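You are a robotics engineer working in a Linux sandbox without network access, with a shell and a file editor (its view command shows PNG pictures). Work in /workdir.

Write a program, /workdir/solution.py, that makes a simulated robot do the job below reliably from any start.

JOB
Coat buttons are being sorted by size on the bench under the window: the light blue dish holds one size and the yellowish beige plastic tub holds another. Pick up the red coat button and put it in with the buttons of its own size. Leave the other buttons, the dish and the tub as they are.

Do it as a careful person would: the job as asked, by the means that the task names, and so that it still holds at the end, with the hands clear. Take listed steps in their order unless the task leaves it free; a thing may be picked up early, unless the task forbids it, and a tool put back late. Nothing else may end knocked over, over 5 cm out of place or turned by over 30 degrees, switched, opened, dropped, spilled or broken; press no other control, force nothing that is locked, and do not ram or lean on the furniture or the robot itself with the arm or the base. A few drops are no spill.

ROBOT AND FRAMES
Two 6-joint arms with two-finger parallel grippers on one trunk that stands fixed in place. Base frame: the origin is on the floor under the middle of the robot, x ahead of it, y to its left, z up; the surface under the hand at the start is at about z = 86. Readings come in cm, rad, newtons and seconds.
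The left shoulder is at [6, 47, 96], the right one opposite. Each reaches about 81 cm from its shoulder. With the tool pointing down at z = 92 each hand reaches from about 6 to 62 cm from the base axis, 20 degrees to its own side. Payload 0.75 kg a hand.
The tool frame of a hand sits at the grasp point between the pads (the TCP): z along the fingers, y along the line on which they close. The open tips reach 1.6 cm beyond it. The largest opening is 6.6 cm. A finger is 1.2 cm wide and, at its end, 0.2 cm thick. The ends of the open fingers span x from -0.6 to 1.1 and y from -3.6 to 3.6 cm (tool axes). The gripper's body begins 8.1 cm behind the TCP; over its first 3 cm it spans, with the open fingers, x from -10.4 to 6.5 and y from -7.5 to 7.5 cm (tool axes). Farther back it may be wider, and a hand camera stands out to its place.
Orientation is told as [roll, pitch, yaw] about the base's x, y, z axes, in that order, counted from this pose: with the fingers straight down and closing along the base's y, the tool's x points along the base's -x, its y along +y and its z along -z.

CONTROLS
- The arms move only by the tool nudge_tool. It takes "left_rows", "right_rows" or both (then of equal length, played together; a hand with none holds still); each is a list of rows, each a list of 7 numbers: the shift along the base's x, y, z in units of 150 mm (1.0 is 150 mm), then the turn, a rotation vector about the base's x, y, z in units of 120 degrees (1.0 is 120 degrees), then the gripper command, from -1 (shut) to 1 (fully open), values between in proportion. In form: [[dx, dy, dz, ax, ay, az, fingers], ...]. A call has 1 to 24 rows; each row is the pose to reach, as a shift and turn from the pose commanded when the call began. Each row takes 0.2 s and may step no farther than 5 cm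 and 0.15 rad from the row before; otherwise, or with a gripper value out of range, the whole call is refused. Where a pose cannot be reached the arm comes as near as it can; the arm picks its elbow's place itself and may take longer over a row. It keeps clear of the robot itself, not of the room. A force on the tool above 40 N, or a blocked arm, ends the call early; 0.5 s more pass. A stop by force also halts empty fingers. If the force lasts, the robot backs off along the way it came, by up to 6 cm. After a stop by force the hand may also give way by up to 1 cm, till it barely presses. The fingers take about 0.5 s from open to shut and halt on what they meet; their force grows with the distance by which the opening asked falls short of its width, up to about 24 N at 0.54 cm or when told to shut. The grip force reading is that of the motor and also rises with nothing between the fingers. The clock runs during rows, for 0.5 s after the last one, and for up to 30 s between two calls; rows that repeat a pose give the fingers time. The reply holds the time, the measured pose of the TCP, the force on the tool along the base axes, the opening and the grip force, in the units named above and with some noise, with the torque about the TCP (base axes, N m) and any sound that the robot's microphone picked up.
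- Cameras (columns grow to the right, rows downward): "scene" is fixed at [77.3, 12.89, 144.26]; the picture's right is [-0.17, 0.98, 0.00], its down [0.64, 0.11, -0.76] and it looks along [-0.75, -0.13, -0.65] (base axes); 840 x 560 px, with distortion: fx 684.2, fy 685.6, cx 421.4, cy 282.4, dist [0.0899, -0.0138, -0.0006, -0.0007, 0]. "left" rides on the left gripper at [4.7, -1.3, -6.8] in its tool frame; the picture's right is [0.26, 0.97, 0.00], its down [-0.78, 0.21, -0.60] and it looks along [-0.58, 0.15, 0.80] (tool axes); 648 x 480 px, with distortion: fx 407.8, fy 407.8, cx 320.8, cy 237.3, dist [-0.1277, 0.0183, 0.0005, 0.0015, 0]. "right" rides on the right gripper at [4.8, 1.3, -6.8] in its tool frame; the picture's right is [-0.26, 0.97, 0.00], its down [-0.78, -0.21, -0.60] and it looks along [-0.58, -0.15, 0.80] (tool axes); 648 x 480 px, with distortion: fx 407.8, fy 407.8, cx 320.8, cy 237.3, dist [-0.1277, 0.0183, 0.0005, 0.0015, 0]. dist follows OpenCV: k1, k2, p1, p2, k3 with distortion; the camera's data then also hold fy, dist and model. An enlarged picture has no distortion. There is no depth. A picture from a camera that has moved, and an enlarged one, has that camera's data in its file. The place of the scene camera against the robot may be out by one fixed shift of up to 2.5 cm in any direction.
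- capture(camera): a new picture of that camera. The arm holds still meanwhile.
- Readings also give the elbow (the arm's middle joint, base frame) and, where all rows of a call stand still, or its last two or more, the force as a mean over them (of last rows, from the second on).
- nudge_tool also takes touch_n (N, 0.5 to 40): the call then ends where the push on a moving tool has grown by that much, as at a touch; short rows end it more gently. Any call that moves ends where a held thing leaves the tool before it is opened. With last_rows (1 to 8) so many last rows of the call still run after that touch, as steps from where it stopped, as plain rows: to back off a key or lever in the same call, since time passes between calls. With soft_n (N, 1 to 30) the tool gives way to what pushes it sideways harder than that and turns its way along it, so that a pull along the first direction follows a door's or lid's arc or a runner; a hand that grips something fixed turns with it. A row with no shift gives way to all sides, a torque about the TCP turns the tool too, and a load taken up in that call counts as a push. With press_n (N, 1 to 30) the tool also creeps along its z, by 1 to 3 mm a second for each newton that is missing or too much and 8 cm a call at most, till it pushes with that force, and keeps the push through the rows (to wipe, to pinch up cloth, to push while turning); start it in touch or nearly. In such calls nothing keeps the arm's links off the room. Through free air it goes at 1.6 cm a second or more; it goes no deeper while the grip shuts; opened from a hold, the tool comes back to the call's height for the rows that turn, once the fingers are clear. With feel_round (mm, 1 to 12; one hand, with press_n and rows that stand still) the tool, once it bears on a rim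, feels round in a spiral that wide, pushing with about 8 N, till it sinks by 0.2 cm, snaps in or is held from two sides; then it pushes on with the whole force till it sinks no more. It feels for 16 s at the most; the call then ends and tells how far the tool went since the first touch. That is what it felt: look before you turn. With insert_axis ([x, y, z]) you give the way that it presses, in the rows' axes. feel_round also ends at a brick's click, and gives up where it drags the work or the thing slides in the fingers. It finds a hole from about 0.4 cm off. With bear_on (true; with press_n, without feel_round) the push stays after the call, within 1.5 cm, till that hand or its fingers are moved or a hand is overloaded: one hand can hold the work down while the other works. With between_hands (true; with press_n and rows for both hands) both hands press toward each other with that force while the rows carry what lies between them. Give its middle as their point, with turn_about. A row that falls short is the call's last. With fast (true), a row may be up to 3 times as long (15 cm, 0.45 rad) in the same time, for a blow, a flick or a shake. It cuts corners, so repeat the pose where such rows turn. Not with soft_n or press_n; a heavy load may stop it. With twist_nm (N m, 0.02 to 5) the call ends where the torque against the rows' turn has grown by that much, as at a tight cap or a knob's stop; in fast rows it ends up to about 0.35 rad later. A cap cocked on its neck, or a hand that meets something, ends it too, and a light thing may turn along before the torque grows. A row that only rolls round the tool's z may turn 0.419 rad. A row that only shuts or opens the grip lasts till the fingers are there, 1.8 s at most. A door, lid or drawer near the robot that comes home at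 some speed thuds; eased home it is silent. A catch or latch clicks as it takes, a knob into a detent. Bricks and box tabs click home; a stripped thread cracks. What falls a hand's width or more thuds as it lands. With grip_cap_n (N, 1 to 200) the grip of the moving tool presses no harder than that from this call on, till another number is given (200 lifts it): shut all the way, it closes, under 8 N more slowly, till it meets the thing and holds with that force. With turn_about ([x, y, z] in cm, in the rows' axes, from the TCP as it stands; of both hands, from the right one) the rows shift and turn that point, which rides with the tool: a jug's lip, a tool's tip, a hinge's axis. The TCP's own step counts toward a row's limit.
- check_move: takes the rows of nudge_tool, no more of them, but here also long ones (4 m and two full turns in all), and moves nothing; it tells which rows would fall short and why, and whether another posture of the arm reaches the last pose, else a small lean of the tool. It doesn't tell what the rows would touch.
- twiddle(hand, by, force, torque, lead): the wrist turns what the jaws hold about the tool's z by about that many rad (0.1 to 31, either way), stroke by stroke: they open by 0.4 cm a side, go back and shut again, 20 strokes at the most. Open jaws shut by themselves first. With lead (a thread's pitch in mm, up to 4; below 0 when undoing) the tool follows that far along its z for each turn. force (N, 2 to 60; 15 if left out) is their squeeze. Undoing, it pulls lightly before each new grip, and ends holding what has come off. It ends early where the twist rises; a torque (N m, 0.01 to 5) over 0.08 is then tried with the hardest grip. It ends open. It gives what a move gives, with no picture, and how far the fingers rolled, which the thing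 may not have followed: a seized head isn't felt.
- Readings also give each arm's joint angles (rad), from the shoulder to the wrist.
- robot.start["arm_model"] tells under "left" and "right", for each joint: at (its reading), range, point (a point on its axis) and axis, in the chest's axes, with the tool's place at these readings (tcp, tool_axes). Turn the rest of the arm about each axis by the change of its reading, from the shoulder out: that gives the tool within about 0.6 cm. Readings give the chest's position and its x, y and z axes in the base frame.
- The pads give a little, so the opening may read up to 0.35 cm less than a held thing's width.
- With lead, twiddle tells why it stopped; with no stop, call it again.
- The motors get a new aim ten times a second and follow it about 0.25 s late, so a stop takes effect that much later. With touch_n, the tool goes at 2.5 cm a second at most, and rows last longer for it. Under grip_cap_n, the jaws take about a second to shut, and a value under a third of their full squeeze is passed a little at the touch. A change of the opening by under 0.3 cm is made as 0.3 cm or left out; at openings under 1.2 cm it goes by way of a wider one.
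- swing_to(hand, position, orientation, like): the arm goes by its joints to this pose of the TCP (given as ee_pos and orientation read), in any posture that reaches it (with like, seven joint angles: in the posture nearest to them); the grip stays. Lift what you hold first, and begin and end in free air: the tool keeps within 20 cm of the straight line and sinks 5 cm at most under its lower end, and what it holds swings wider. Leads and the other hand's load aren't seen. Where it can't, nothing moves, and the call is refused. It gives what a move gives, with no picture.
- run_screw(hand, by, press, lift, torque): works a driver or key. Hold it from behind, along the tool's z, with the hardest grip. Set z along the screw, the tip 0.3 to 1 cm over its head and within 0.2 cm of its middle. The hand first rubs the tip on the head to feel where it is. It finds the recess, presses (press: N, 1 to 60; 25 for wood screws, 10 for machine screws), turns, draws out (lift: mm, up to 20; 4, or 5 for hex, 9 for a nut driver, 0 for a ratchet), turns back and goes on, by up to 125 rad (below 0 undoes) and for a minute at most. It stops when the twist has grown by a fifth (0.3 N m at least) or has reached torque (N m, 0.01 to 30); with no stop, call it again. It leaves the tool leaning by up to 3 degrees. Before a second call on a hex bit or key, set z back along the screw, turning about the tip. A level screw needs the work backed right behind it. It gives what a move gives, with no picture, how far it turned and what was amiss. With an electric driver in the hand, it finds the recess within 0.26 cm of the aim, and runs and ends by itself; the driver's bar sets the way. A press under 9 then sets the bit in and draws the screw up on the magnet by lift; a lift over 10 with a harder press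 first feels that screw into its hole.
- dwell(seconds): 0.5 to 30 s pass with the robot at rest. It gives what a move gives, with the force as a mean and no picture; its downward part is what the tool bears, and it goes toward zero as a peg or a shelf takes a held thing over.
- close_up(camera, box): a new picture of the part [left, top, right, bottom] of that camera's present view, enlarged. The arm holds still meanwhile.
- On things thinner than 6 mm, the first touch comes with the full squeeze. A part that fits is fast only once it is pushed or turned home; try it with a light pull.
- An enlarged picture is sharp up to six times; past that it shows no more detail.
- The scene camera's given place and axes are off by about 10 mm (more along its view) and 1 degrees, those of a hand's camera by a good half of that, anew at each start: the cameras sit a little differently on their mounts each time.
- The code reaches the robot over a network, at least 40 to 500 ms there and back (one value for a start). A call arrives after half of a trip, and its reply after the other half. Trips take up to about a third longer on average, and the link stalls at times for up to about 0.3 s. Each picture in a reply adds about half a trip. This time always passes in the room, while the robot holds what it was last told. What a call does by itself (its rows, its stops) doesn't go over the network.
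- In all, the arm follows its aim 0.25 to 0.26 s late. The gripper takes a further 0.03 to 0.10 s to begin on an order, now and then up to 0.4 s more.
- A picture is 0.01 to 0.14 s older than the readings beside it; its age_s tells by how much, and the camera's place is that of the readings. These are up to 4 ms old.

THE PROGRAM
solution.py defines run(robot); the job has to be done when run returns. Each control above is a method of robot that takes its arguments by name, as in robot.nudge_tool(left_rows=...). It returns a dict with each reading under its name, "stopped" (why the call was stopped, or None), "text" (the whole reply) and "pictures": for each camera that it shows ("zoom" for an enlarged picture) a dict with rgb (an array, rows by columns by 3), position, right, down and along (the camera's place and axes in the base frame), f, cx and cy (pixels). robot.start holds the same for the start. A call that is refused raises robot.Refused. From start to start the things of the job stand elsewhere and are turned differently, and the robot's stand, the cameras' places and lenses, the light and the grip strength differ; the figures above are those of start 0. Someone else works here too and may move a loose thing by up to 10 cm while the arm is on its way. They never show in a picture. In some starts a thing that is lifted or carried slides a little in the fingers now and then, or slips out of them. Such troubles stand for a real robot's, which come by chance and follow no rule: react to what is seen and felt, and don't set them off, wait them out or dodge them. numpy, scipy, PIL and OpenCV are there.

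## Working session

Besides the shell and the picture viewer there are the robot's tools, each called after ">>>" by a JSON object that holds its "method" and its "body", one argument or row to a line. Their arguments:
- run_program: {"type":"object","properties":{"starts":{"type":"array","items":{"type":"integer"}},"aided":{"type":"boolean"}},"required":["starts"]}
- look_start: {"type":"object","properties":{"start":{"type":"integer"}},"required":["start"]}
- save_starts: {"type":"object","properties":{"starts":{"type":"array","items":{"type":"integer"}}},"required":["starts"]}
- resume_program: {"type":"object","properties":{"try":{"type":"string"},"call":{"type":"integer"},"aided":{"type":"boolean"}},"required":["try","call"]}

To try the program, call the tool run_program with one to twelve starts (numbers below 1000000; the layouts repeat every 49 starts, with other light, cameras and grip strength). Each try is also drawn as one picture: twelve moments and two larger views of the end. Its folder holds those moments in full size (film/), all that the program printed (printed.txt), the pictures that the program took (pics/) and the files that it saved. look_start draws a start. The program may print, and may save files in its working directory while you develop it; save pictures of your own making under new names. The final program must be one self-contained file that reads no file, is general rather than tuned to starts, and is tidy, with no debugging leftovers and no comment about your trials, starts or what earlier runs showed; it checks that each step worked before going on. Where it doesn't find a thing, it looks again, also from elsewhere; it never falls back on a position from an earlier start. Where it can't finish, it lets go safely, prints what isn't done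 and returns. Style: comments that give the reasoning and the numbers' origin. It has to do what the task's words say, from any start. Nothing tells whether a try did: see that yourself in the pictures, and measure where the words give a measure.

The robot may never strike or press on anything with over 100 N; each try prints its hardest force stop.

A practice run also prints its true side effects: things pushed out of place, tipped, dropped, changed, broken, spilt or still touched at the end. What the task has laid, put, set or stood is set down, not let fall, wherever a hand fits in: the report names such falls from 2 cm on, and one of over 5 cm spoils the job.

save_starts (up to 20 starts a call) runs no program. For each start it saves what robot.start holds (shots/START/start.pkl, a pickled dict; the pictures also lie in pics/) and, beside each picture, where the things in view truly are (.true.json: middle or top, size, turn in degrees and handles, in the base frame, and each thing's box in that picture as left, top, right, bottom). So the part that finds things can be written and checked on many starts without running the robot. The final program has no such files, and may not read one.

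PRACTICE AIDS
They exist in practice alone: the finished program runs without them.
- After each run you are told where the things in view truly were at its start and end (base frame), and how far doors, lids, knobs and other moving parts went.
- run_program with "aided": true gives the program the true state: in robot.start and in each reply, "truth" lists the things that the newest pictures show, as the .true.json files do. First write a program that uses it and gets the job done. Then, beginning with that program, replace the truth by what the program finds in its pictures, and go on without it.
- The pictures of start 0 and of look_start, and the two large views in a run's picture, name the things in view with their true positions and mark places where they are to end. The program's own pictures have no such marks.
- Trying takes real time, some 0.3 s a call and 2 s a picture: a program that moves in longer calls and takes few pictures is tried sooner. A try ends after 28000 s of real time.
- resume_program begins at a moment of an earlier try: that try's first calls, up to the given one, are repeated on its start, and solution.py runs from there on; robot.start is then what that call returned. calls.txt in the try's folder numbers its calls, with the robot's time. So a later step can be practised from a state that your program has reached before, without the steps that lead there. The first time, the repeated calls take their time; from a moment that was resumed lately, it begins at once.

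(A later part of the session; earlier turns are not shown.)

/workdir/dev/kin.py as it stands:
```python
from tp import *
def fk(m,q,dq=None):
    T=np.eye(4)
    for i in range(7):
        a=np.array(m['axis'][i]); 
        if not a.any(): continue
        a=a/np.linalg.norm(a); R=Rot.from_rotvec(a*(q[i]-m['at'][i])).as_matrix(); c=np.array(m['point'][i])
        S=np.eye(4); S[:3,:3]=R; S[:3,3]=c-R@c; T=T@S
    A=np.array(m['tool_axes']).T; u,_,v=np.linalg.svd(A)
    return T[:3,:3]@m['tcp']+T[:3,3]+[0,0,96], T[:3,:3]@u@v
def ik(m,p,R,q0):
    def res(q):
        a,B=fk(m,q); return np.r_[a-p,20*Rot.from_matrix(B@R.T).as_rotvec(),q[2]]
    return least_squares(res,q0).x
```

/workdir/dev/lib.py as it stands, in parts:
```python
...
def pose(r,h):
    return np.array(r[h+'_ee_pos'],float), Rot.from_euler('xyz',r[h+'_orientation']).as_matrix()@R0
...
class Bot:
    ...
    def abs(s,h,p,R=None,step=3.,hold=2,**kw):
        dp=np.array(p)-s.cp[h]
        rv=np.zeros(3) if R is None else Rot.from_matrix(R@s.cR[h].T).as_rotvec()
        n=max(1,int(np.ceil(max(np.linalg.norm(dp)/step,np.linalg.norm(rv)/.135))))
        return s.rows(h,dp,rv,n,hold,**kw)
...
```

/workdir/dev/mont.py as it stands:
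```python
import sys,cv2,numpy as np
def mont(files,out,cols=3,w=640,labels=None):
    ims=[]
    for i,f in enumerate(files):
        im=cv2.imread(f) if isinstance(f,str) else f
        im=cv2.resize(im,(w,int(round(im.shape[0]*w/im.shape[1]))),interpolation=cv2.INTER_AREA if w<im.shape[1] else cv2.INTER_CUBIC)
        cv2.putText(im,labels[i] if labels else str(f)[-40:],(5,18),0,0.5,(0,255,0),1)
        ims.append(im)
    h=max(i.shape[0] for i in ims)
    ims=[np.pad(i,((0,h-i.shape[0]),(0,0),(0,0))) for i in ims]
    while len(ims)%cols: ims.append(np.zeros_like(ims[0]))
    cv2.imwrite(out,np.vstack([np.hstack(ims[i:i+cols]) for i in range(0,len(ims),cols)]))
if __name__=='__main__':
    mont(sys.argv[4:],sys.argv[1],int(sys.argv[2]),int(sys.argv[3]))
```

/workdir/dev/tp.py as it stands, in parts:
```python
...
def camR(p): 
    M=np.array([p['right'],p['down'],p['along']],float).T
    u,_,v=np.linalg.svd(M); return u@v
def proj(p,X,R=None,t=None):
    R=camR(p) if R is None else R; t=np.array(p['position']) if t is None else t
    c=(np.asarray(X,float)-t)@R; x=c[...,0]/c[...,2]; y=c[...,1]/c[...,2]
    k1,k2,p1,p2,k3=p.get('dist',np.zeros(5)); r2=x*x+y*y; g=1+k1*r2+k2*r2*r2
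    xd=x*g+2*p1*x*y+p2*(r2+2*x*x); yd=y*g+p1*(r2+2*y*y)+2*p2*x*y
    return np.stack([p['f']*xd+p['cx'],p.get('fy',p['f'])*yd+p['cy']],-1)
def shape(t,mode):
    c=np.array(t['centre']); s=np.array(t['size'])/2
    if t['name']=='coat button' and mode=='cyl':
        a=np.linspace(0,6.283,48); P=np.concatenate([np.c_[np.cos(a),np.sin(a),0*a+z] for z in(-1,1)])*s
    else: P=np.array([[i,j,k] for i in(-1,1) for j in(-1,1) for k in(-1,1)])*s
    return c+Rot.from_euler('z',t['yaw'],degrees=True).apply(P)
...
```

```bash
cd /workdir; cat > dev/fit.py <<'E'
from kin import *
from scipy.ndimage import map_coordinates
from scipy.spatial import ConvexHull
def rrect(l,w,r,z,n=5):
    P=[]
    for k,(sx,sy) in enumerate([(1,1),(-1,1),(-1,-1),(1,-1)]):
        a=np.linspace(k,k+1,n)*np.pi/2
        P.append(np.c_[sx*(l/2-r)+r*np.cos(a),sy*(w/2-r)+r*np.sin(a),0*a+z])
    return np.vstack(P)
def tray(l,w,h,r=.9): return np.vstack([rrect(l,w,r,0),rrect(l,w,r,h)])
def disc(d,t=.4,n=24):
    a=np.arange(n)*2*np.pi/n
    return np.vstack([np.c_[d/2*np.cos(a),d/2*np.sin(a),0*a+z] for z in(0,t)])
def wood(rgb):
    hsv=cv2.cvtColor(rgb,cv2.COLOR_RGB2HSV); m=(hsv[...,0]>8)&(hsv[...,0]<23)&(hsv[...,1]>50)&(hsv[...,1]<160)&(hsv[...,2]>110)
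    return np.median(rgb[m],0)
def sil(p,M,R,t,gap=4):
    c=(M-t)@R; uv=c[:,:2]/c[:,2:]; v=ConvexHull(uv).vertices; X=[];T=[]
    for a,b in zip(v,np.roll(v,-1)):
        n=max(1,int(np.linalg.norm(uv[a]-uv[b])*p['f']/gap)); s=(np.arange(n)+.5)/n
        X.append(M[a]+s[:,None]*(M[b]-M[a])); T.append(np.tile((M[b]-M[a])/np.linalg.norm(M[b]-M[a]),(n,1)))
    X=np.vstack(X);T=np.vstack(T); q=proj(p,X,R,t); d=proj(p,X+.01*T,R,t)-q; d/=np.linalg.norm(d,axis=1)[:,None]
    return X,q,np.c_[d[:,1],-d[:,0]]
def snap(score,bad,q,n,reach,thr):
    s=np.arange(-reach-3,reach+3.01,.5); G=q[:,None]+s[None,:,None]*n[:,None]
    v=map_coordinates(score,[G[...,1],G[...,0]],order=1,cval=np.nan); b=map_coordinates(bad.astype(np.float32),[G[...,1],G[...,0]],order=0,cval=1)>0
    v[b]=np.nan
    g=sum(v[:,6-k:v.shape[1]-6-k]-v[:,6+k:v.shape[1]-6+k] for k in range(1,7))/6
    g=np.nan_to_num(g,nan=-1); k=g.argmax(1); i=np.arange(len(q)); kk=np.clip(k,1,g.shape[1]-2)
    a,c,e=g[i,kk-1],g[i,kk],g[i,kk+1]; ok=(k==kk)&(c>thr)&(a>0)&(e>0)
    off=s[6+kk]+.5*.5*(a-e)/np.minimum(a-2*c+e,-1e-6)
    return q+off[:,None]*n,ok
def scores(rgb):
    I=cv2.GaussianBlur(rgb.astype(np.float32),(0,0),.7); w=wood(rgb); N=I/w*np.array([220,180,130.]); S=N.sum(2)+1
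    r,g,b=np.moveaxis(N/S[...,None],2,0)
    dark=cv2.dilate(((I.max(2)<.5*w[0])&(I.max(2)-I.min(2)<30)).astype(np.uint8),np.ones((3,3)))>0
    return dict(blue=(b-r+.17)/.24,yellow=((g-b)-1.25*(r-g))/.11,red=(N[...,0]*180/220-N[...,1])/130,sat=(N.max(2)-N.min(2))/150,dark=dark)
def fitcam(p,objs,x0=np.zeros(6),reaches=(40,16,6,3,3),vis=None):
    S=scores(p['rgb']); R=camR(p); t=np.array(p['position']); x=x0.copy()
    for reach in reaches:
        Rx=Rot.from_rotvec(x[:3]).as_matrix()@R; A=[]
        for M,key in objs:
            if ((M-t)@R)[:,2].min()<2: continue
            X,q,n=sil(p,M,Rx,t+x[3:]); e,ok=snap(S[key],S['dark'],q,n,reach,.25); ok&=np.linalg.norm(((X-t)@R)[:,:2]/((X-t)@R)[:,2:],axis=1)<1.15; A.append((X[ok],e[ok],n[ok]))
        X,e,n=[np.vstack(a) for a in zip(*A)]
        f=lambda x:np.r_[((proj(p,X,Rot.from_rotvec(x[:3]).as_matrix()@R,t+x[3:])-e)*n).sum(1),x[:3]/.05,x[3:]/1.5]
        s=least_squares(f,x,loss='cauchy',f_scale=max(.5,reach/6)); x=s.x
    if vis is not None:
        im=cv2.resize(p['rgb'][...,::-1].copy(),None,fx=2,fy=2)
        for a,r in zip(e,s.fun): cv2.circle(im,tuple(int(round(v*2+.5)) for v in a),2,(0,255,0) if abs(r)<.7 else (0,0,255) if r>0 else (255,0,0),-1)
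        vis.append(im)
    return x,len(X),np.median(abs(s.fun[:-6])),np.sqrt(np.diag(np.linalg.inv(s.jac.T@s.jac)))
def world(T):
    o=[]
    for t in T:
        if 'centre' not in t: continue
        c=np.r_[t['centre'][:2],86]
        if t['name']=='capsule dish': o.append((tray(15,11,3)+c,'blue'))
        if t['name']=='peg tub': o.append((tray(20,12,5)+c,'yellow'))
        if t['name']=='coat button' and t['centre'][2]<86.3: o.append((disc(3)+c,'red'))
    return o
if __name__=='__main__':
    from mont import mont
    L=pickle.load(open(sys.argv[1]+'/log.pkl','rb')); W=world(L[0][1]['truth']); vis=[]; h='right'; x=np.zeros(6); out=[]
    for tag,r in L:
        if tag=='move': last=r
        if tag=='cap' and h in r['pictures']:
            p=r['pictures'][h]; x,n,res,sd=fitcam(p,W,x,vis=vis); pt,Rt=pose(last,h)
            dt=Rot.from_rotvec(x[:3]).apply(pt-p['position'])+p['position']+x[3:]-pt
            print(n,f'{res:.2f}','rot',np.degrees(x[:3]),'tool',np.degrees(x[:3])@Rt,'dcam',x[3:],'dtcp',dt,'sd',np.degrees(sd[:3]).max().round(2))
    mont([vis[i] for i in map(int,sys.argv[2:])],'dev/m1.png',2,900,labels=sys.argv[2:])
E
python3 dev/fit.py runs/004_start14 2 6 5 9;python3 dev/fit.py runs/003_start7 0 4 6 9; python3 dev/fit.py runs/004_start14 2 6 >/dev/null
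```

```text
95 0.43 rot [0.65 2.24 1.91] tool [ 2.07 -1.7  -1.38] dcam [ 1.12 -0.03  0.85] dtcp [ 0.82 -0.04  0.96] sd 0.81
142 0.21 rot [ 0.12 -1.43  1.3 ] tool [ 0.3   1.37 -1.34] dcam [-1.59 -0.03  0.5 ] dtcp [-1.4  -0.03  0.49] sd 1.05
189 0.27 rot [0.91 0.53 1.63] tool [ 1.73 -0.26 -0.84] dcam [-0.03 -0.58  0.65] dtcp [-0.13 -0.47  0.67] sd 0.45
153 0.19 rot [ 0.13 -0.85  0.77] tool [ 0.27  0.84 -0.74] dcam [-0.83 -0.01  0.61] dtcp [-0.73  0.    0.6 ] sd 0.58
102 0.14 rot [0.18 0.67 1.52] tool [ 0.99 -0.55 -1.23] dcam [0.12 0.21 0.78] dtcp [0.01 0.18 0.81] sd 1.11
102 0.09 rot [0.61 0.63 1.42] tool [ 1.17 -0.56 -1.04] dcam [-0.03 -0.14  0.57] dtcp [-0.15 -0.1   0.6 ] sd 2.14
169 0.15 rot [0.96 0.64 0.98] tool [ 1.46 -0.25 -0.31] dcam [ 0.12 -0.35  0.72] dtcp [ 0.02 -0.23  0.75] sd 0.39
198 0.13 rot [0.2  0.57 0.37] tool [ 0.54 -0.46 -0.05] dcam [ 0.08 -0.24  0.75] dtcp [-0.01 -0.21  0.76] sd 0.36
156 0.08 rot [1.38 0.92 1.26] tool [ 1.94 -0.34 -0.68] dcam [ 0.26 -0.27  0.7 ] dtcp [ 0.12 -0.13  0.75] sd 0.42
190 0.07 rot [0.37 0.71 0.54] tool [ 0.79 -0.52 -0.22] dcam [ 0.19 -0.05  0.81] dtcp [ 0.08 -0.01  0.83] sd 0.48
163 0.09 rot [1.22 0.64 0.85] tool [ 1.6  -0.14 -0.15] dcam [ 0.13 -0.37  0.69] dtcp [ 0.02 -0.22  0.72] sd 0.36
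93 0.09 rot [0.65 1.01 1.04] tool [ 1.41 -0.57 -0.46] dcam [ 0.28 -0.2   0.77] dtcp [ 0.12 -0.13  0.8 ] sd 0.83
26 0.09 rot [0.32 0.2  4.24] tool [ 2.02  0.14 -3.75] dcam [-0.03  0.03  1.92] dtcp [-0.03 -0.07  1.92] sd 2.41
48 0.25 rot [ 0.04 -0.26  0.25] tool [-0.04  0.21 -0.29] dcam [-0.07  0.08  1.74] dtcp [-0.03  0.08  1.73] sd 2.64
242 0.24 rot [-0.49 -2.08  1.1 ] tool [ 1.87 -1.03 -1.11] dcam [-0.83 -1.07 -0.59] dtcp [-0.64 -1.05 -0.46] sd 0.26
243 0.28 rot [-0.18 -2.55  1.21] tool [ 1.89 -1.71 -1.23] dcam [-1.27 -1.36 -0.82] dtcp [-1.02 -1.29 -0.64] sd 0.32
205 0.19 rot [-0.78 -1.9   1.14] tool [ 1.84 -0.97 -1.08] dcam [-0.89 -0.91 -0.53] dtcp [-0.7  -0.92 -0.41] sd 0.29
218 0.18 rot [-0.94 -1.99  1.56] tool [ 1.94 -0.99 -1.59] dcam [-0.83 -0.99 -0.49] dtcp [-0.65 -0.97 -0.37] sd 0.22
193 0.20 rot [-1.07 -1.94  1.93] tool [ 1.96 -0.93 -1.98] dcam [-0.75 -0.95 -0.47] dtcp [-0.6  -0.91 -0.34] sd 0.19
121 0.23 rot [-1.45 -1.73  1.84] tool [ 1.67 -0.49 -2.34] dcam [-0.44 -0.78 -0.56] dtcp [-0.37 -0.72 -0.46] sd 0.49
96 0.28 rot [-1.6  -1.76  1.62] tool [ 1.24 -1.68 -1.98] dcam [-0.86 -0.33 -0.6 ] dtcp [-0.68 -0.29 -0.37] sd 0.41
130 0.14 rot [-1.1  -1.44  3.14] tool [-0.01 -0.42 -3.6 ] dcam [ 0.13 -1.02 -0.8 ] dtcp [ 0.01 -0.73 -0.71] sd 0.65
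110 0.09 rot [-1.01 -1.39  2.75] tool [ 0.19 -0.43 -3.21] dcam [ 0.12 -1.08 -0.76] dtcp [ 0.03 -0.84 -0.68] sd 0.72
119 0.11 rot [-1.29 -1.51  3.22] tool [ 0.   -0.37 -3.76] dcam [ 0.09 -0.98 -0.79] dtcp [-0.04 -0.68 -0.7 ] sd 0.64
198 0.13 rot [-2.05 -2.14  1.96] tool [ 1.3  -1.19 -3.08] dcam [-0.58 -0.51 -0.8 ] dtcp [-0.52 -0.37 -0.59] sd 0.2
252 0.24 rot [-0.51 -2.08  1.1 ] tool [ 1.88 -1.04 -1.08] dcam [-0.85 -1.03 -0.54] dtcp [-0.66 -1.01 -0.42] sd 0.24
```

View /workdir/dev/m1.png

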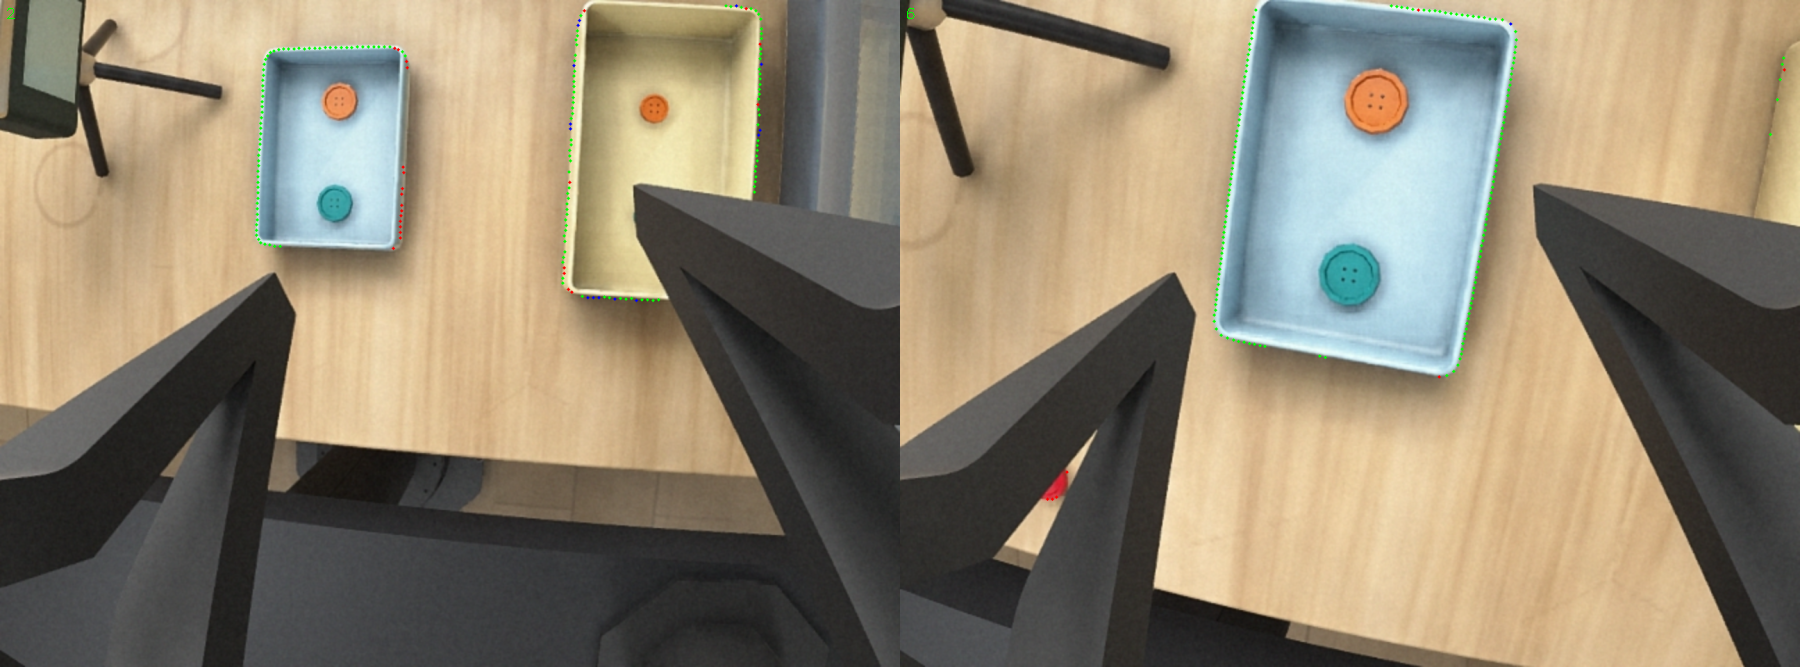

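```bash
cd /workdir; cat > dev/fing.py <<'E'
from fit import *
import os
from mont import mont
def finger(g,w,s,L=2.5):
    x0,x1,th,a0,a1,b,bi=g
    P=[[x,w/2+y,1.6] for x in(x0,x1) for y in(0,th)]+[[x,w/2+y,1.6-L] for x in(x0-a0*L,x1+a1*L) for y in(bi*L,th+b*L)]
    return np.array(P)*[1,s,1]
def mount(h):
    s=1 if h=='right' else -1
    d=pickle.load(open('shots/0/start.pkl','rb')); pt,Rt=pose(d,h); p=d['pictures'][h]
    return Rt.T@camR(p),Rt.T@(p['position']-pt)
if __name__=='__main__':
  D=[]
  for s in sorted(int(x) for x in os.listdir('shots')):
    d=pickle.load(open(f'shots/{s}/start.pkl','rb'))
    for h in('left','right'):
        pt,Rt=pose(d,h); p=d['pictures'][h]; I=cv2.GaussianBlur(p['rgb'].astype(np.float32),(0,0),.7)
        m=d['arm_model'][h]; A=np.array(m['tool_axes']).T
        D.append(dict(p=p,R=A.T@camR(p),t=A.T@(p['position']-np.array(m['tcp'])-[0,0,96]),sc=-I.max(2)/wood(p['rgb'])[0],x=np.zeros(6),h=h,s=s))
  for h in('left','right'): print(h,np.mean([d['t'] for d in D if d['h']==h],0),np.std([d['t'] for d in D if d['h']==h],0),np.std([d['R'] for d in D if d['h']==h],0).max(), np.mean([d['R'] for d in D if d['h']==h],0).T.round(4).tolist())
  print(set((d['p']['f'],d['p']['cx'],d['p']['cy'],d['p']['dist'][0],d['p']['rgb'].shape) for d in D[:12]))
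  g=np.array([-.25,.75,.2,.3,.3,.25,0])
  for reach in(35,20,8,4,3,3):
    for d in D:
        R=Rot.from_rotvec(d['x'][:3]).as_matrix()@d['R']; t=d['t']+d['x'][3:]; d['obs']=[]
        for s in(-1,1):
            M=finger(g,6.6,s); X,q,n=sil(d['p'],M,R,t,gap=3); e,ok=snap(d['sc'],d['sc']>1,q,n,reach,.2); ok&=X[:,2]>-.6
            # barycentric weights so that points follow the model
            W=np.zeros((len(X),8))
            for i,x in enumerate(X):
                best=min(((np.linalg.norm(x-M[a])+np.linalg.norm(x-M[b])-np.linalg.norm(M[a]-M[b]),a,b) for a in range(8) for b in range(a)))
                _,a,b=best; u=np.linalg.norm(x-M[a])/np.linalg.norm(M[a]-M[b]); W[i,a]=1-u; W[i,b]=u
            d['obs'].append((s,W[ok],e[ok],n[ok]))
    def res(d,g,x):
        R=Rot.from_rotvec(x[:3]).as_matrix()@d['R']
        return np.concatenate([((proj(d['p'],W@finger(g,6.6,s),R,d['t']+x[3:])-e)*n).sum(1) for s,W,e,n in d['obs']])
    def solve(g):
        out=[]
        for d in D:
            s=least_squares(lambda x:np.r_[res(d,g,x),x[:3]/.007,x[3:]/.3],d['x'],loss='cauchy',f_scale=max(1,reach/5)); d['x']=s.x; d['res']=s.fun[:-6]
    solve(g)
    if reach<=20:
        N=len(D)
        import scipy.sparse as sp
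        ns=[len(d['res'])+6 for d in D]; S=sp.hstack([np.ones((sum(ns),7)),sp.block_diag([np.ones((n,6)) for n in ns])])
        s=least_squares(lambda v:np.concatenate([np.r_[res(d,v[:7],v[7+6*i:13+6*i]),v[7+6*i:10+6*i]/.007,v[10+6*i:13+6*i]/.3] for i,d in enumerate(D)]),np.r_[g,np.concatenate([d['x'] for d in D])],jac_sparsity=S,loss='cauchy',f_scale=max(1,reach/5),max_nfev=25,x_scale='jac')
        g=s.x[:7]
        for i,d in enumerate(D): d['x']=s.x[7+6*i:13+6*i]
    X=np.array([d['x'] for d in D]); print(reach,g.round(3).tolist(),np.median([np.median(abs(d['res'])) for d in D]).round(2),np.degrees(X[:,:3]).mean(0),X[:,3:].mean(0),np.degrees(X[:,:3]).std(0),X[:,3:].std(0))
  vis=[]
  for d in D[2:4]:
    R=Rot.from_rotvec(d['x'][:3]).as_matrix()@d['R']; t=d['t']+d['x'][3:]
    for s in(-1,1):
        q=proj(d['p'],finger(g,6.6,s),R,t); c=q[:4].mean(0).astype(int)-[45,30]; im=cv2.resize(d['p']['rgb'][c[1]:c[1]+90,c[0]:c[0]+90,::-1],None,fx=5,fy=5,interpolation=cv2.INTER_CUBIC)
        for a,b in[(0,1),(1,3),(3,2),(2,0),(0,4),(1,5),(2,6),(3,7)]: cv2.line(im,tuple(((q[a]-c+.5)*5).astype(int).tolist()),tuple(((q[b]-c+.5)*5).astype(int).tolist()),(0,255,0),1)
        vis.append(im)
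  mont(vis,'dev/m1.png',4,450,labels='abcd')
E
time python3 dev/fing.py
```

```text
left [ 4.75 -1.26 -6.75] [0.07 0.06 0.01] 0.0008792652844697903 [[0.2557, 0.9668, -0.0002], [-0.7759, 0.2051, -0.5965], [-0.5767, 0.1527, 0.8026]]
right [ 4.75  1.26 -6.75] [0.03 0.02 0.01] 0.0009195795643715721 [[-0.2563, 0.9666, -0.0], [-0.7759, -0.2057, -0.5965], [-0.5766, -0.1528, 0.8026]]
{(407.8, 320.8, 237.3, np.float64(-0.1277), (480, 648, 3))}
35 [-0.25, 0.75, 0.2, 0.3, 0.3, 0.25, 0.0] 1.19 [-0.03 -0.84 -0.27] [ 0.09 -0.08  0.16] [1.64 1.61 2.  ] [0.56 0.36 0.63]
20 [-0.267, 0.735, 0.181, 0.201, 0.284, 0.256, 0.034] 1.06 [ 0.03 -2.18 -0.42] [ 0.3  -0.1  -0.01] [1.59 6.73 2.28] [0.95 0.43 0.67]
8 [-0.261, 0.735, 0.174, 0.209, 0.283, 0.258, 0.034] nan [ 0.04 -1.25 -0.42] [ 0.2  -0.09 -0.04] [1.29 0.7  2.42] [0.51 0.44 0.71]
4 [-0.262, 0.736, 0.17, 0.21, 0.283, 0.259, 0.034] 0.09 [ 0.   -1.26 -0.44] [ 0.19 -0.09 -0.04] [1.31 0.69 2.42] [0.52 0.45 0.73]
3 [-0.262, 0.737, 0.167, 0.211, 0.282, 0.261, 0.034] 0.1 [ 0.   -1.25 -0.44] [ 0.19 -0.09 -0.03] [1.31 0.69 2.42] [0.52 0.45 0.73]
3 [-0.263, 0.737, 0.164, 0.212, 0.281, 0.263, 0.034] 0.1 [ 0.   -1.23 -0.44] [ 0.19 -0.09 -0.04] [1.31 0.69 2.44] [0.52 0.45 0.73]
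numpy/_core/fromnumeric.py:3860: RuntimeWarning: Mean of empty slice.
  return _methods._mean(a, axis=axis, dtype=dtype,
numpy/_core/_methods.py:144: RuntimeWarning: invalid value encountered in scalar divide
  ret = ret.dtype.type(ret / rcount)

real	0m56.033s
user	1m6.451s
sys	0m0.603s
```

View /workdir/dev/m1.png

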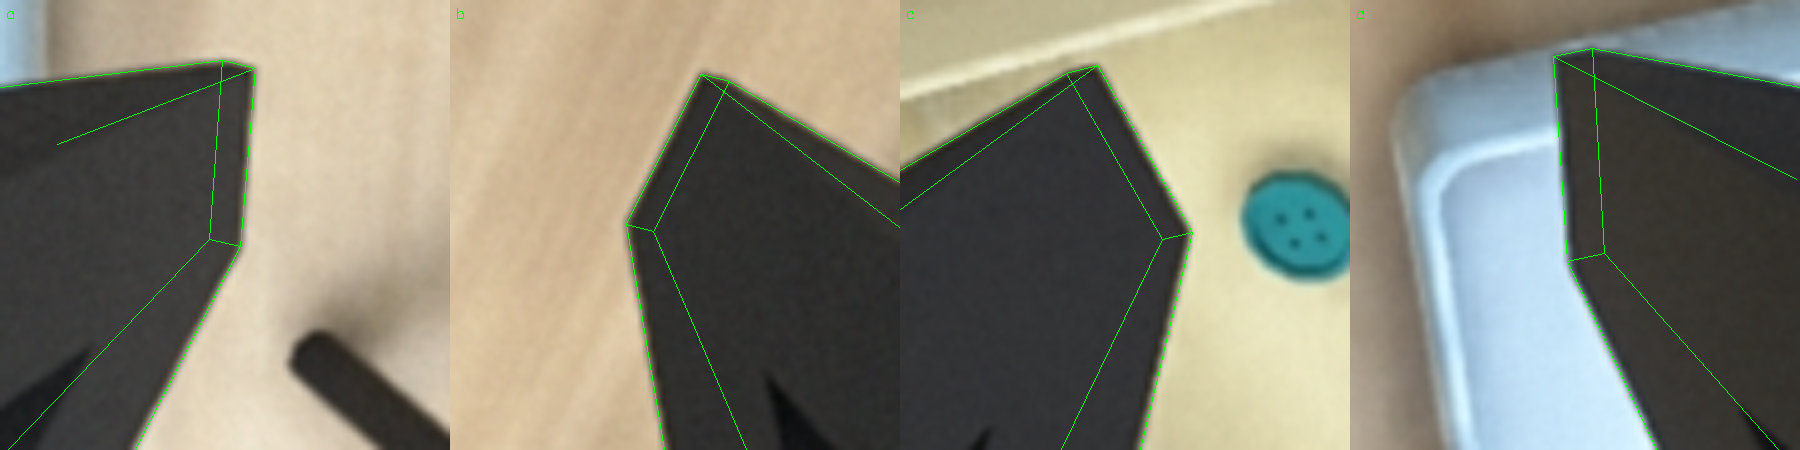

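```bash
cd /workdir; sed -i 's/g=np.array(\[-.25,.75,.2,.3,.3,.25,0\])/g=np.array([-.26,.74,.165,.235,.26,.26,0.034])/; s/for reach in(35,20,8,4,3,3)/for reach in(40,40,25,12,4,3,3)/; s/if reach<=20:/if reach<=4:/; s/max_nfev=25/max_nfev=60/' dev/fing.py; sed -i 's/^  vis=\[\]/  print(np.median(np.degrees(X[:,:3]),0),np.median(X[:,3:],0)); [print(d["s"],d["h"],np.degrees(d["x"][:3]),d["x"][3:],len(d["res"]),np.median(abs(d["res"])).round(2)) for d in D if d["s"] in (0,1,2,3,4,5,7,14) or np.median(abs(d["res"]))>.3]\n  vis=[]/' dev/fing.py; python3 dev/fing.py 2>/dev/null | tail -n +9
```

```text
3 [-0.261, 0.74, 0.159, 0.236, 0.255, 0.275, 0.036] 0.09 [ 0.06 -0.13 -0.11] [ 0.05 -0.06 -0.17] [1.2  0.64 0.48] [0.47 0.35 0.58]
3 [-0.261, 0.739, 0.159, 0.238, 0.253, 0.281, 0.038] 0.09 [ 0.06 -0.14 -0.11] [ 0.05 -0.06 -0.17] [1.18 0.63 0.47] [0.48 0.35 0.58]
[-0.09 -0.18 -0.17] [ 0.09 -0.08 -0.19]
0 left [ 0.99 -1.94  0.59] [-0.88  0.05  0.25] 157 0.08
0 right [-1.2  -0.07 -0.88] [ 0.15 -0.19 -0.49] 132 0.1
1 left [ 0.77 -0.64  0.11] [ 0.14  0.25 -1.13] 121 0.09
1 right [-1.03 -0.18 -1.04] [-0.19  0.11  0.45] 153 0.08
2 left [ 0.37 -0.45  0.3 ] [-0.68  0.47  0.58] 159 0.08
2 right [-1.04 -0.54 -0.87] [ 0.13  0.07 -0.63] 128 0.12
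3 left [ 0.79  0.48 -0.16] [0.26 0.54 0.04] 144 0.07
3 right [-0.28  0.01 -0.56] [ 0.05 -0.55  0.08] 144 0.09
4 left [ 1.6  -0.91  0.04] [-0.67 -0.05  0.38] 156 0.06
4 right [-0.53 -0.56 -0.38] [-0.38 -0.66  0.27] 154 0.08
5 left [ 0.73 -0.66  0.63] [ 0.07  0.35 -0.54] 127 0.09
5 right [-1.49  0.13 -0.19] [ 0.51  0.   -1.25] 116 0.1
7 left [ 1.07 -0.54  0.1 ] [-0.23 -0.17  0.12] 147 0.09
7 right [-0.74  0.34 -0.06] [ 0.73 -0.43  0.11] 136 0.12
14 left [1.28 0.45 0.48] [0.46 0.1  0.13] 142 0.06
14 right [-1.16  0.1  -0.23] [ 0.32 -0.28 -0.73] 124 0.07
```

```bash
cd /workdir; python3 - <<'E'
s=open('dev/fing.py').read()
s=s.replace("x0,x1,th,a0,a1,b,bi=g","x0,x1,th,a0,a1,b,bi,y0=g; w=w+2*y0")
s=s.replace("g=np.array([-.26,.74,.165,.235,.26,.26,0.034])","g=np.array([-.26,.74,.165,.235,.255,.255,0.0,.1])")
s=s.replace("np.ones((sum(ns),7))","np.ones((sum(ns),8))").replace("v[:7]","v[:8]").replace("13+6*i","14+6*i").replace("10+6*i","11+6*i").replace("7+6*i","8+6*i").replace("s.x[:7]","s.x[:8]").replace("(0,1,2,3,4,5,7,14)","(0,1,7,14)").replace("/.3]","/.5]")
open('dev/fing.py','w').write(s)
E
python3 dev/fing.py 2>/dev/null | tail -n +9
cat > dev/t4.py <<'E'
from fing import *
L=pickle.load(open('runs/004_start14/log.pkl','rb')); h='right'
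Rm=np.array([[-0.2560,0.9667,0],[-0.7759,-0.2054,-0.5965],[-0.5766,-0.1527,0.8026]]).T; tm=np.array([4.75,1.26,-6.75])
for g in([-.26,.74,.165,.235,.255,.255,0.0,.1],[-.26,.74,.165,.235,.255,.255,0.0,.0]):
  k=0
  for tag,r in L:
    if tag=='move': w=r['right_width']
    if tag.startswith('cap') and h in r['pictures']:
        k+=1
        if k not in(4,7,13,15,16,20): continue
        p=r['pictures'][h]; sc=-cv2.GaussianBlur(p['rgb'].astype(np.float32),(0,0),.7).max(2)/wood(p['rgb'])[0]; x=np.zeros(6)
        for reach in(40,40,20,8,3,3):
            R=Rot.from_rotvec(x[:3]).as_matrix()@Rm; A=[]
            for s in(-1,1):
                X,q,n=sil(p,finger(g,w,s),R,tm+x[3:],3); e,ok=snap(sc,sc>1,q,n,reach,.2); ok&=X[:,2]>-.6; A.append((X[ok],e[ok],n[ok]))
            X,e,n=[np.vstack(a) for a in zip(*A)]
            s=least_squares(lambda x:np.r_[((proj(p,X,Rot.from_rotvec(x[:3]).as_matrix()@Rm,tm+x[3:])-e)*n).sum(1),x[:3]/.007,x[3:]/.5],x,loss='cauchy',f_scale=max(1,reach/5)); x=s.x
        print(w,np.degrees(x[:3]),x[3:],len(X),np.median(abs(s.fun)).round(2))
E
python3 dev/t4.py
```

```text
3 [-0.289, 0.741, 0.162, 0.218, 0.252, 0.259, 0.023, 0.093] 0.09 [ 0.07  0.31 -0.11] [ 0.1  -0.06 -0.46] [1.48 0.68 0.6 ] [0.48 0.36 0.6 ]
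3 [-0.289, 0.741, 0.161, 0.222, 0.251, 0.264, 0.025, 0.093] 0.09 [ 0.07  0.28 -0.11] [ 0.11 -0.06 -0.46] [1.43 0.67 0.57] [0.48 0.35 0.6 ]
[-0.07  0.18 -0.2 ] [ 0.14 -0.08 -0.48]
0 left [ 1.29 -1.62  0.69] [-0.83  0.07 -0.01] 148 0.08
0 right [-1.48  0.27 -1.02] [ 0.21 -0.22 -0.77] 126 0.08
1 left [ 0.97 -0.19  0.2 ] [ 0.19  0.27 -1.44] 115 0.1
1 right [-1.33  0.16 -1.19] [-0.12  0.09  0.19] 146 0.08
7 left [ 1.34 -0.15  0.22] [-0.17 -0.16 -0.15] 140 0.09
7 right [-0.91  0.87 -0.16] [ 0.79 -0.44 -0.18] 128 0.1
14 left [1.56 0.96 0.64] [ 0.52  0.13 -0.16] 136 0.07
14 right [-1.4   0.5  -0.36] [ 0.38 -0.3  -1.02] 118 0.07
6.6 [-0.98  0.68 -0.18] [ 0.37 -0.25 -1.03] 120 0.27
6.6 [-1.    0.63 -0.2 ] [ 0.37 -0.25 -1.03] 120 0.28
6.6 [-2.93  0.29 -2.74] [ 0.75 -1.07 -1.85] 63 0.19
4.3 [-0.38  1.23  0.38] [ 0.33 -0.07 -1.21] 102 0.36
4.3 [-0.39  1.23  0.36] [ 0.33 -0.08 -1.21] 102 0.35
4.4 [-0.1   1.26  0.51] [ 0.3  -0.02 -1.15] 97 0.42
6.6 [-0.34  0.58  0.2 ] [ 0.23 -0.13 -0.71] 122 0.38
6.6 [-0.28  0.53  0.23] [ 0.24 -0.12 -0.7 ] 121 0.36
6.6 [-3.29  0.27 -2.79] [ 0.59 -1.12 -1.46] 68 0.19
4.3 [-1.03  0.91 -0.03] [ 0.19 -0.26 -0.77] 101 0.36
4.3 [-1.03  0.93 -0.04] [ 0.19 -0.26 -0.77] 101 0.35
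4.4 [-0.11  1.07  0.56] [ 0.12 -0.07 -0.69] 102 0.55
```

```bash
cd /workdir; cat > dev/fing2.py <<'E'
from fing import *
V0=finger([-.26,.74,.165,.235,.255,.26,0,0],0,1)
def fg(V,w,s): return (V+[0,w/2,0])*[1,s,1]
def mnt(h):
    s=1 if h=='right' else -1
    R=np.array([[-0.2560*s,0.9667,0],[-0.7759,-0.2054*s,-0.5965],[-0.5766,-0.1527*s,0.8026]]).T; u,_,v=np.linalg.svd(R)
    return u@v,np.array([4.75,1.26*s,-6.75])
def item(p,h,w,k): 
    R,t=mnt(h); return dict(p=p,R=R,t=t,w=w,k=k,h=h,sc=-cv2.GaussianBlur(p['rgb'].astype(np.float32),(0,0),.7).max(2)/wood(p['rgb'])[0])
D=[];k=0
for s in sorted(int(x) for x in os.listdir('shots')):
    d=pickle.load(open(f'shots/{s}/start.pkl','rb'))
    for h in('left','right'): D.append(item(d['pictures'][h],h,6.6,k)); k+=1
L=pickle.load(open('runs/004_start14/log.pkl','rb')); j=0
for tag,r in L:
    if tag=='move': w=r['right_width']
    if tag.startswith('cap') and 'right' in r['pictures']:
        j+=1
        if j in(4,7,8,10,15,16): D.append(item(r['pictures']['right'],'right',w,k))
k+=1
Xs=np.zeros((k,6)); V=V0.copy()
def res(d,V,x):
    R=Rot.from_rotvec(x[:3]).as_matrix()@d['R']
    return np.concatenate([((proj(d['p'],W@fg(V,d['w'],s),R,d['t']+x[3:])-e)*n).sum(1) for s,W,e,n in d['obs']])
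for reach in(40,40,25,12,6,4,3,3,3,3):
    for d in D:
        x=Xs[d['k']]; R=Rot.from_rotvec(x[:3]).as_matrix()@d['R']; d['obs']=[]
        for s in(-1,1):
            M=fg(V,d['w'],s); X,q,n=sil(d['p'],M,R,d['t']+x[3:],gap=3); e,ok=snap(d['sc'],d['sc']>1,q,n,reach,.2); ok&=X[:,2]>-.6
            dd=np.linalg.norm(X[:,None]-M,axis=2); MM=np.linalg.norm(M[:,None]-M,axis=2); c=dd[:,:,None]+dd[:,None]-MM+np.eye(8)*9
            a,b=np.unravel_index(c.reshape(len(X),-1).argmin(1),(8,8)); i=np.arange(len(X)); u=dd[i,a]/MM[a,b]; W=np.zeros((len(X),8)); W[i,a]=1-u; W[i,b]=u
            d['obs'].append((s,W[ok],e[ok],n[ok]))
    for it in range(4):
        n=24+6*k; H=np.zeros((n,n)); g=np.zeros(n); pr=np.r_[np.full(24,1/.15 if reach<7 else 1e4),np.tile([1/.007]*3+[2]*3,k)]**2
        H+=np.diag(pr); g+=pr*np.r_[(V-V0).ravel(),Xs.ravel()]
        for d in D:
            x=Xs[d['k']]; r=res(d,V,x); d['res']=r; v=np.r_[V.ravel(),x]; J=np.array([(res(d,u[:24].reshape(8,3),u[24:])-r)/1e-5 for u in v+1e-5*np.eye(30)]).T
            w=1/(1+(r/max(.5,reach/5))**2); ix=np.r_[0:24,24+6*d['k']:30+6*d['k']]; H[np.ix_(ix,ix)]+=J.T@(w[:,None]*J); g[ix]+=J.T@(w*r)
        st=-np.linalg.solve(H,g); V+=st[:24].reshape(8,3); Xs+=st[24:].reshape(k,6)
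print(V.round(3).tolist(),np.median([np.median(abs(d['res'])) for d in D]),[np.median(abs(d['res'])).round(2) for d in D[-6:]])
for o in(0,1): X=Xs[o:-1:2]; print(np.degrees(np.median(X[:,:3],0)),np.median(X[:,3:],0),np.degrees(X[:,:3]).std(0),X[:,3:].std(0))
print(np.degrees(Xs[-1,:3]),Xs[-1,3:], np.sort([np.median(abs(d['res'])) for d in D])[-8:])
E
python3 dev/fing2.py 2>/dev/null
```

```text
[[-0.214, -0.017, 1.644], [-0.26, 0.165, 1.6], [0.761, 0.003, 1.679], [0.756, 0.152, 1.698], [-1.073, 0.215, -0.799], [-0.847, 0.815, -0.9], [1.378, 0.0, -0.9], [1.27, 1.174, -0.775]] 0.06707880519356041 [np.float64(0.05), np.float64(0.05), np.float64(0.06), np.float64(0.08), np.float64(0.11), np.float64(0.11)]
[ 0.06  0.01 -0.19] [ 0.04 -0.15  0.12] [0.3  0.31 0.42] [0.6  0.35 0.57]
[-0.06 -0.01 -0.01] [ 0.13 -0.04 -0.22] [0.23 0.28 0.24] [0.4  0.35 0.55]
[-0.35  0.16  0.03] [ 0.33 -0.15 -0.64] [0.1  0.1  0.11 0.11 0.11 0.12 0.12 0.31]
```

```bash
cd /workdir; cat > dev/ba.py <<'E'
from fit import *
FV=np.array([[-0.214,-0.017,1.644],[-0.26,0.165,1.6],[0.761,0.003,1.679],[0.756,0.152,1.698],[-1.073,0.215,-0.799],[-0.847,0.815,-0.9],[1.378,0.0,-0.9],[1.27,1.174,-0.775]])
def mnt(h):
    s=1 if h=='right' else -1
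    R=np.array([[-0.2560*s,0.9667,0],[-0.7759,-0.2054*s,-0.5965],[-0.5766,-0.1527*s,0.8026]]).T; u,_,v=np.linalg.svd(R)
    return u@v,np.array([4.75,1.26*s,-6.75])
def fingermask(p,h,w,xm):
    R,t=mnt(h); m=np.zeros(p['rgb'].shape[:2],np.uint8); V=np.vstack([FV[:4],FV[:4]+(FV[4:]-FV[:4])*2.2])
    for s in(-1,1): 
        c=((V+[0,w/2,0])*[1,s,1]-t-xm)@R; q=c[:,:2]/c[:,2:]*p['f']*.98+[p['cx'],p['cy']]; cv2.fillConvexPoly(m,cv2.convexHull(q.astype(np.int32)),1)
    return cv2.dilate(m,np.ones((15,15)))>0
def calm(p,h,w):
    Rm,tm=mnt(h); sc=-cv2.GaussianBlur(p['rgb'].astype(np.float32),(0,0),.7).max(2)/wood(p['rgb'])[0]; x=np.zeros(6)
    for reach in(40,40,20,8,3,3):
        R=Rot.from_rotvec(x[:3]).as_matrix()@Rm; A=[]
        for s in(-1,1):
            X,q,n=sil(p,(FV+[0,w/2,0])*[1,s,1],R,tm+x[3:],3); e,ok=snap(sc,sc>1,q,n,reach,.2); ok&=X[:,2]>-.6; A.append((X[ok],e[ok],n[ok]))
        X,e,n=[np.vstack(a) for a in zip(*A)]
        x=least_squares(lambda x:np.r_[((proj(p,X,Rot.from_rotvec(x[:3]).as_matrix()@Rm,tm+x[3:])-e)*n).sum(1),x[:3]/.005,x[3:]/.5],x,loss='cauchy',f_scale=max(1,reach/5)).x
    return x
def twists(m,q):
    T=np.eye(4); out=[]
    for i in range(7):
        a=np.array(m['axis'][i])
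        if not a.any(): continue
        a=a/np.linalg.norm(a); c=np.array(m['point'][i]); out.append((T[:3,:3]@a,T[:3,:3]@c+T[:3,3]+[0,0,96]))
        R=Rot.from_rotvec(a*(q[i]-m['at'][i])).as_matrix(); S=np.eye(4); S[:3,:3]=R; S[:3,3]=c-R@c; T=T@S
    return out
def load(run,h='right'):
    L=pickle.load(open(run+'/log.pkl','rb')); T=L[0][1]['truth']; m=L[0][1]['arm_model'][h]; D=[]; last=L[0][1]
    for tag,r in L:
        if tag=='move': last=r
        if tag in('cap','start','capt') and h in r['pictures']: D.append(dict(p=r['pictures'][h],q=np.array(last[h+'_joint angles']),w=last[h+'_width'],tcp=pose(last,h)[0]))
    return T,m,D
if __name__=='__main__':
  h='right'
  for run in sys.argv[1:]:
    T,m,D=load(run); D=D[:16]; xm=np.median([calm(d['p'],h,d['w']) for d in D[:8]],0); Rm,tm=mnt(h); print('mount',np.degrees(xm[:3]),xm[3:])
    W=world(T); B=[np.r_[t['centre'][:2],86.4] for t in T if t['name']=='coat button' and t['centre'][2]>86.3 and t['size'][0]==3]; red=[np.r_[t['centre'][:2],86] for t in T if t['name']=='coat button' and t['centre'][2]<86.3][0]
    W=[w for w in W if w[1]!='red']
    for d in D:
        d['S']=scores(d['p']['rgb']); d['bad']=fingermask(d['p'],h,d['w'],xm[3:]); d['tw']=twists(m,d['q']); d['R']=camR(d['p']); d['t']=np.array(d['p']['position']); d['Rt']=d['R']@Rm.T
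        I=cv2.GaussianBlur(d['p']['rgb'].astype(np.float32),(0,0),.7); I/=wood(d['p']['rgb'])/[220,180,130]; d['S']['teal']=(I[...,1]*.85-I[...,0])/100; d['S']['or']=(I[...,0]-I[...,2]*.8)/160
        d['J']=np.array([np.r_[a,np.cross(a,d['t']-c)] for a,c in d['tw']]).T
        mass=[(d['tw'][2][1],.9),(d['tw'][4][1],.9),(d['tcp']*.55+d['tw'][4][1]*.45,.8)]
        d['tau']=np.array([sum(np.cross(x-c,[0,0,-.098*k])@a for j,(x,k) in enumerate(mass) if j>=[0,0,1,2,2,2][i]) for i,(a,c) in enumerate(d['tw'])])
    def cam(d,v,i):
        x=d['J']@(v[:6]+v[6:12]*d['tau'])+np.r_[d['Rt']@v[12:15],d['Rt']@v[15:18]]+v[20+6*i:26+6*i]
        return Rot.from_rotvec(x[:3]).as_matrix()@d['R'],d['t']+x[3:]
    v=np.zeros(20+6*len(D)); v[12:18]=xm; v0=v.copy(); sd=np.r_[[.015,.015,.015,.04,.04,.04],[.003,.003,.003,.02,.02,.02],[.005]*3,[.1]*3,.1,.1,np.tile([.008]*3+[.2]*3,len(D))]
    for reach in(30,16,8,4,3,3):
        for i,d in enumerate(D):
            R,t=cam(d,v,i); A=[]
            for M,key,c,k in [(M,key,0,0) for M,key in W]+[(disc(3)+red,'red',red,1)]+[(disc(3)+b,'teal' if b[0]<np.mean(B,0)[0] else 'or',b,2) for b in B]:
                if ((M-t)@R)[:,2].min()<2: continue
                X,q,n=sil(d['p'],M,R,t,3); e,ok=snap(d['S'][key],d['bad'],q,n,reach,.25); ok&=np.linalg.norm(((X-t)@R)[:,:2]/((X-t)@R)[:,2:],axis=1)<1.15
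                U=(X-c)*[1,1,0]/3*(k>0); A.append((X[ok],e[ok],n[ok],U[ok],np.full((ok.sum(),1),k)))
            d['obs']=[np.vstack(a) for a in zip(*A)]
        def f(v):
            o=[]
            for i,d in enumerate(D):
                X,e,n,U,k=d['obs']; o.append(((proj(d['p'],X+U*np.r_[0,v[18:20]][k],*cam(d,v,i))-e)*n).sum(1))
            r=np.concatenate(o); c=max(.5,reach/6)
            return np.r_[np.sign(r)*c*np.sqrt(np.log1p((r/c)**2))/.6,(v-v0)/sd]
        s=least_squares(f,v,x_scale=sd,max_nfev=8); v=s.x
    C=np.sqrt(np.diag(np.linalg.inv(s.jac.T@s.jac)))
    print('off',np.degrees(v[:6]),np.degrees(C[:6]),'flex',np.degrees(v[6:12]),np.degrees(C[6:12]),'mount',np.degrees(v[12:15]),v[15:18],'dia',v[18:20]+3)
    for i,d in enumerate(D): R,t=cam(d,v,i); print(len(d['obs'][0]),np.degrees(v[20+6*i:23+6*i]),v[23+6*i:26+6*i],'tot',np.degrees(Rot.from_matrix(R@d['R'].T).as_rotvec()),t-d['t'])
E
python3 dev/ba.py runs/004_start14 runs/003_start7
```

```text
mount [-0.19  0.11  0.12] [ 0.34 -0.11 -0.62]
off [-0.88 -1.3   0.44  1.88 -0.51 -2.45] [0.13 0.38 0.61 0.24 0.36 0.35] flex [ 0.    0.06  0.08 -0.2  -0.13  0.  ] [0.17 0.04 0.12 1.03 0.84 1.15] mount [-0.24 -0.35  0.21] [ 0.53 -0.25 -0.5 ] dia [2.83 2.84]
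205 [ 0.53 -0.47  0.74] [-0.34 -0.52 -0.31] tot [ 2.57 -0.03  2.25] [-1.06 -1.22  0.43]
151 [-0.09  0.3  -0.03] [ 0.18 -0.13 -0.04] tot [0.52 1.05 1.96] [0.23 0.05 0.69]
260 [ 0.06 -0.18 -0.42] [-0.21 -0.08  0.05] tot [0.12 0.35 1.34] [-0.24 -0.03  0.87]
319 [ 0.43  0.08 -0.07] [ 0.11 -0.45 -0.08] tot [0.67 0.6  1.63] [ 0.01 -0.39  0.69]
284 [ 0.15 -0.33 -0.21] [-0.12 -0.07 -0.06] tot [0.34 0.36 0.96] [-0.09 -0.15  0.7 ]
214 [-0.1   0.34 -0.05] [ 0.22  0.06 -0.  ] tot [0.38 1.13 1.45] [0.37 0.11 0.74]
221 [-0.08  0.19 -0.06] [ 0.09  0.02 -0.  ] tot [0.33 1.4  1.54] [0.42 0.01 0.65]
341 [-0.36  0.03  0.  ] [0.02 0.19 0.07] tot [-0.05  0.83  0.96] [0.17 0.1  0.81]
362 [-0.22 -0.3  -0.15] [-0.05  0.16  0.03] tot [-0.21  0.44  0.37] [ 0.01 -0.08  0.78]
297 [0.36 0.34 0.02] [ 0.13 -0.13  0.01] tot [0.99 1.26 1.28] [ 0.4  -0.1   0.71]
323 [ 0.09 -0.05 -0.05] [-0.01  0.07  0.05] tot [0.44 0.76 0.55] [ 0.19 -0.07  0.8 ]
318 [-0.   -0.02 -0.02] [0.01 0.05 0.04] tot [0.36 0.82 0.89] [ 0.2  -0.04  0.76]
206 [-0.18  0.27 -0.04] [0.18 0.1  0.03] tot [0.1  1.12 1.04] [0.29 0.07 0.76]
55 [0.16 0.17 0.2 ] [-0.06  0.04 -0.03] tot [0.2  1.17 1.09] [0.22 0.08 0.69]
61 [0.11 0.17 0.07] [-0.11  0.08  0.02] tot [0.15 1.11 0.68] [0.21 0.07 0.76]
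3 [ 0.14  0.11 -0.01] [-0.14  0.15 -0.13] tot [0.14 0.99 0.43] [0.22 0.12 0.64]
mount [ 0.04 -0.28  0.35] [ 0.8  -0.3   0.28]
off [ 0.74 -0.79  0.61 -1.95 -0.68 -1.77] [0.13 0.57 0.59 0.2  0.33 0.32] flex [ 0.   -0.03  0.13  0.14  0.17 -0.  ] [0.17 0.06 0.12 1.01 0.59 1.15] mount [ 0.06 -0.45  0.36] [ 0.88 -0.32  0.62] dia [2.75 2.88]
179 [ 0.09 -0.5   0.55] [-0.19 -0.48 -0.25] tot [-0.86 -2.72  2.52] [-1.43 -1.27 -0.97]
365 [-0.08 -0.28  0.05] [-0.33  0.02 -0.16] tot [-0.51 -2.24  1.19] [-0.95 -1.1  -0.68]
357 [ 0.2  -0.35  0.11] [-0.39 -0.23 -0.25] tot [-0.3  -2.25  1.15] [-1.08 -1.24 -0.67]
332 [-0.08 -0.18  0.01] [-0.22  0.1  -0.12] tot [-0.78 -2.05  1.24] [-1.   -0.95 -0.59]
350 [ 0.05 -0.19 -0.02] [-0.12  0.03 -0.02] tot [-0.92 -2.14  1.64] [-0.91 -1.03 -0.56]
292 [ 0.03 -0.04 -0.14] [0.03 0.13 0.06] tot [-1.07 -2.    1.96] [-0.78 -0.96 -0.49]
241 [ 0.13 -0.32 -0.04] [-0.01 -0.03 -0.12] tot [-1.21 -2.45  2.21] [-0.7  -1.01 -0.8 ]
187 [ 0.28  0.18 -0.04] [ 0.06 -0.11  0.12] tot [-1.26 -1.88  2.3 ] [-1.04 -0.79 -0.53]
220 [0.16 0.42 0.03] [ 0.4   0.06 -0.08] tot [-1.39 -1.91  2.34] [-0.15 -0.74 -0.89]
187 [0.1  0.37 0.1 ] [ 0.24 -0.03  0.05] tot [-1.45 -1.95  2.15] [-0.3  -0.86 -0.75]
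217 [-0.07  0.41  0.16] [ 0.22 -0.07  0.06] tot [-1.62 -1.91  2.61] [-0.33 -0.85 -0.75]
300 [-0.35  0.24 -0.43] [ 0.18  0.16 -0.1 ] tot [-1.99 -2.05  1.98] [-0.52 -0.52 -0.8 ]
378 [-0.07 -0.24  0.02] [-0.32  0.05 -0.12] tot [-0.51 -2.2   1.2 ] [-0.94 -1.07 -0.61]
```

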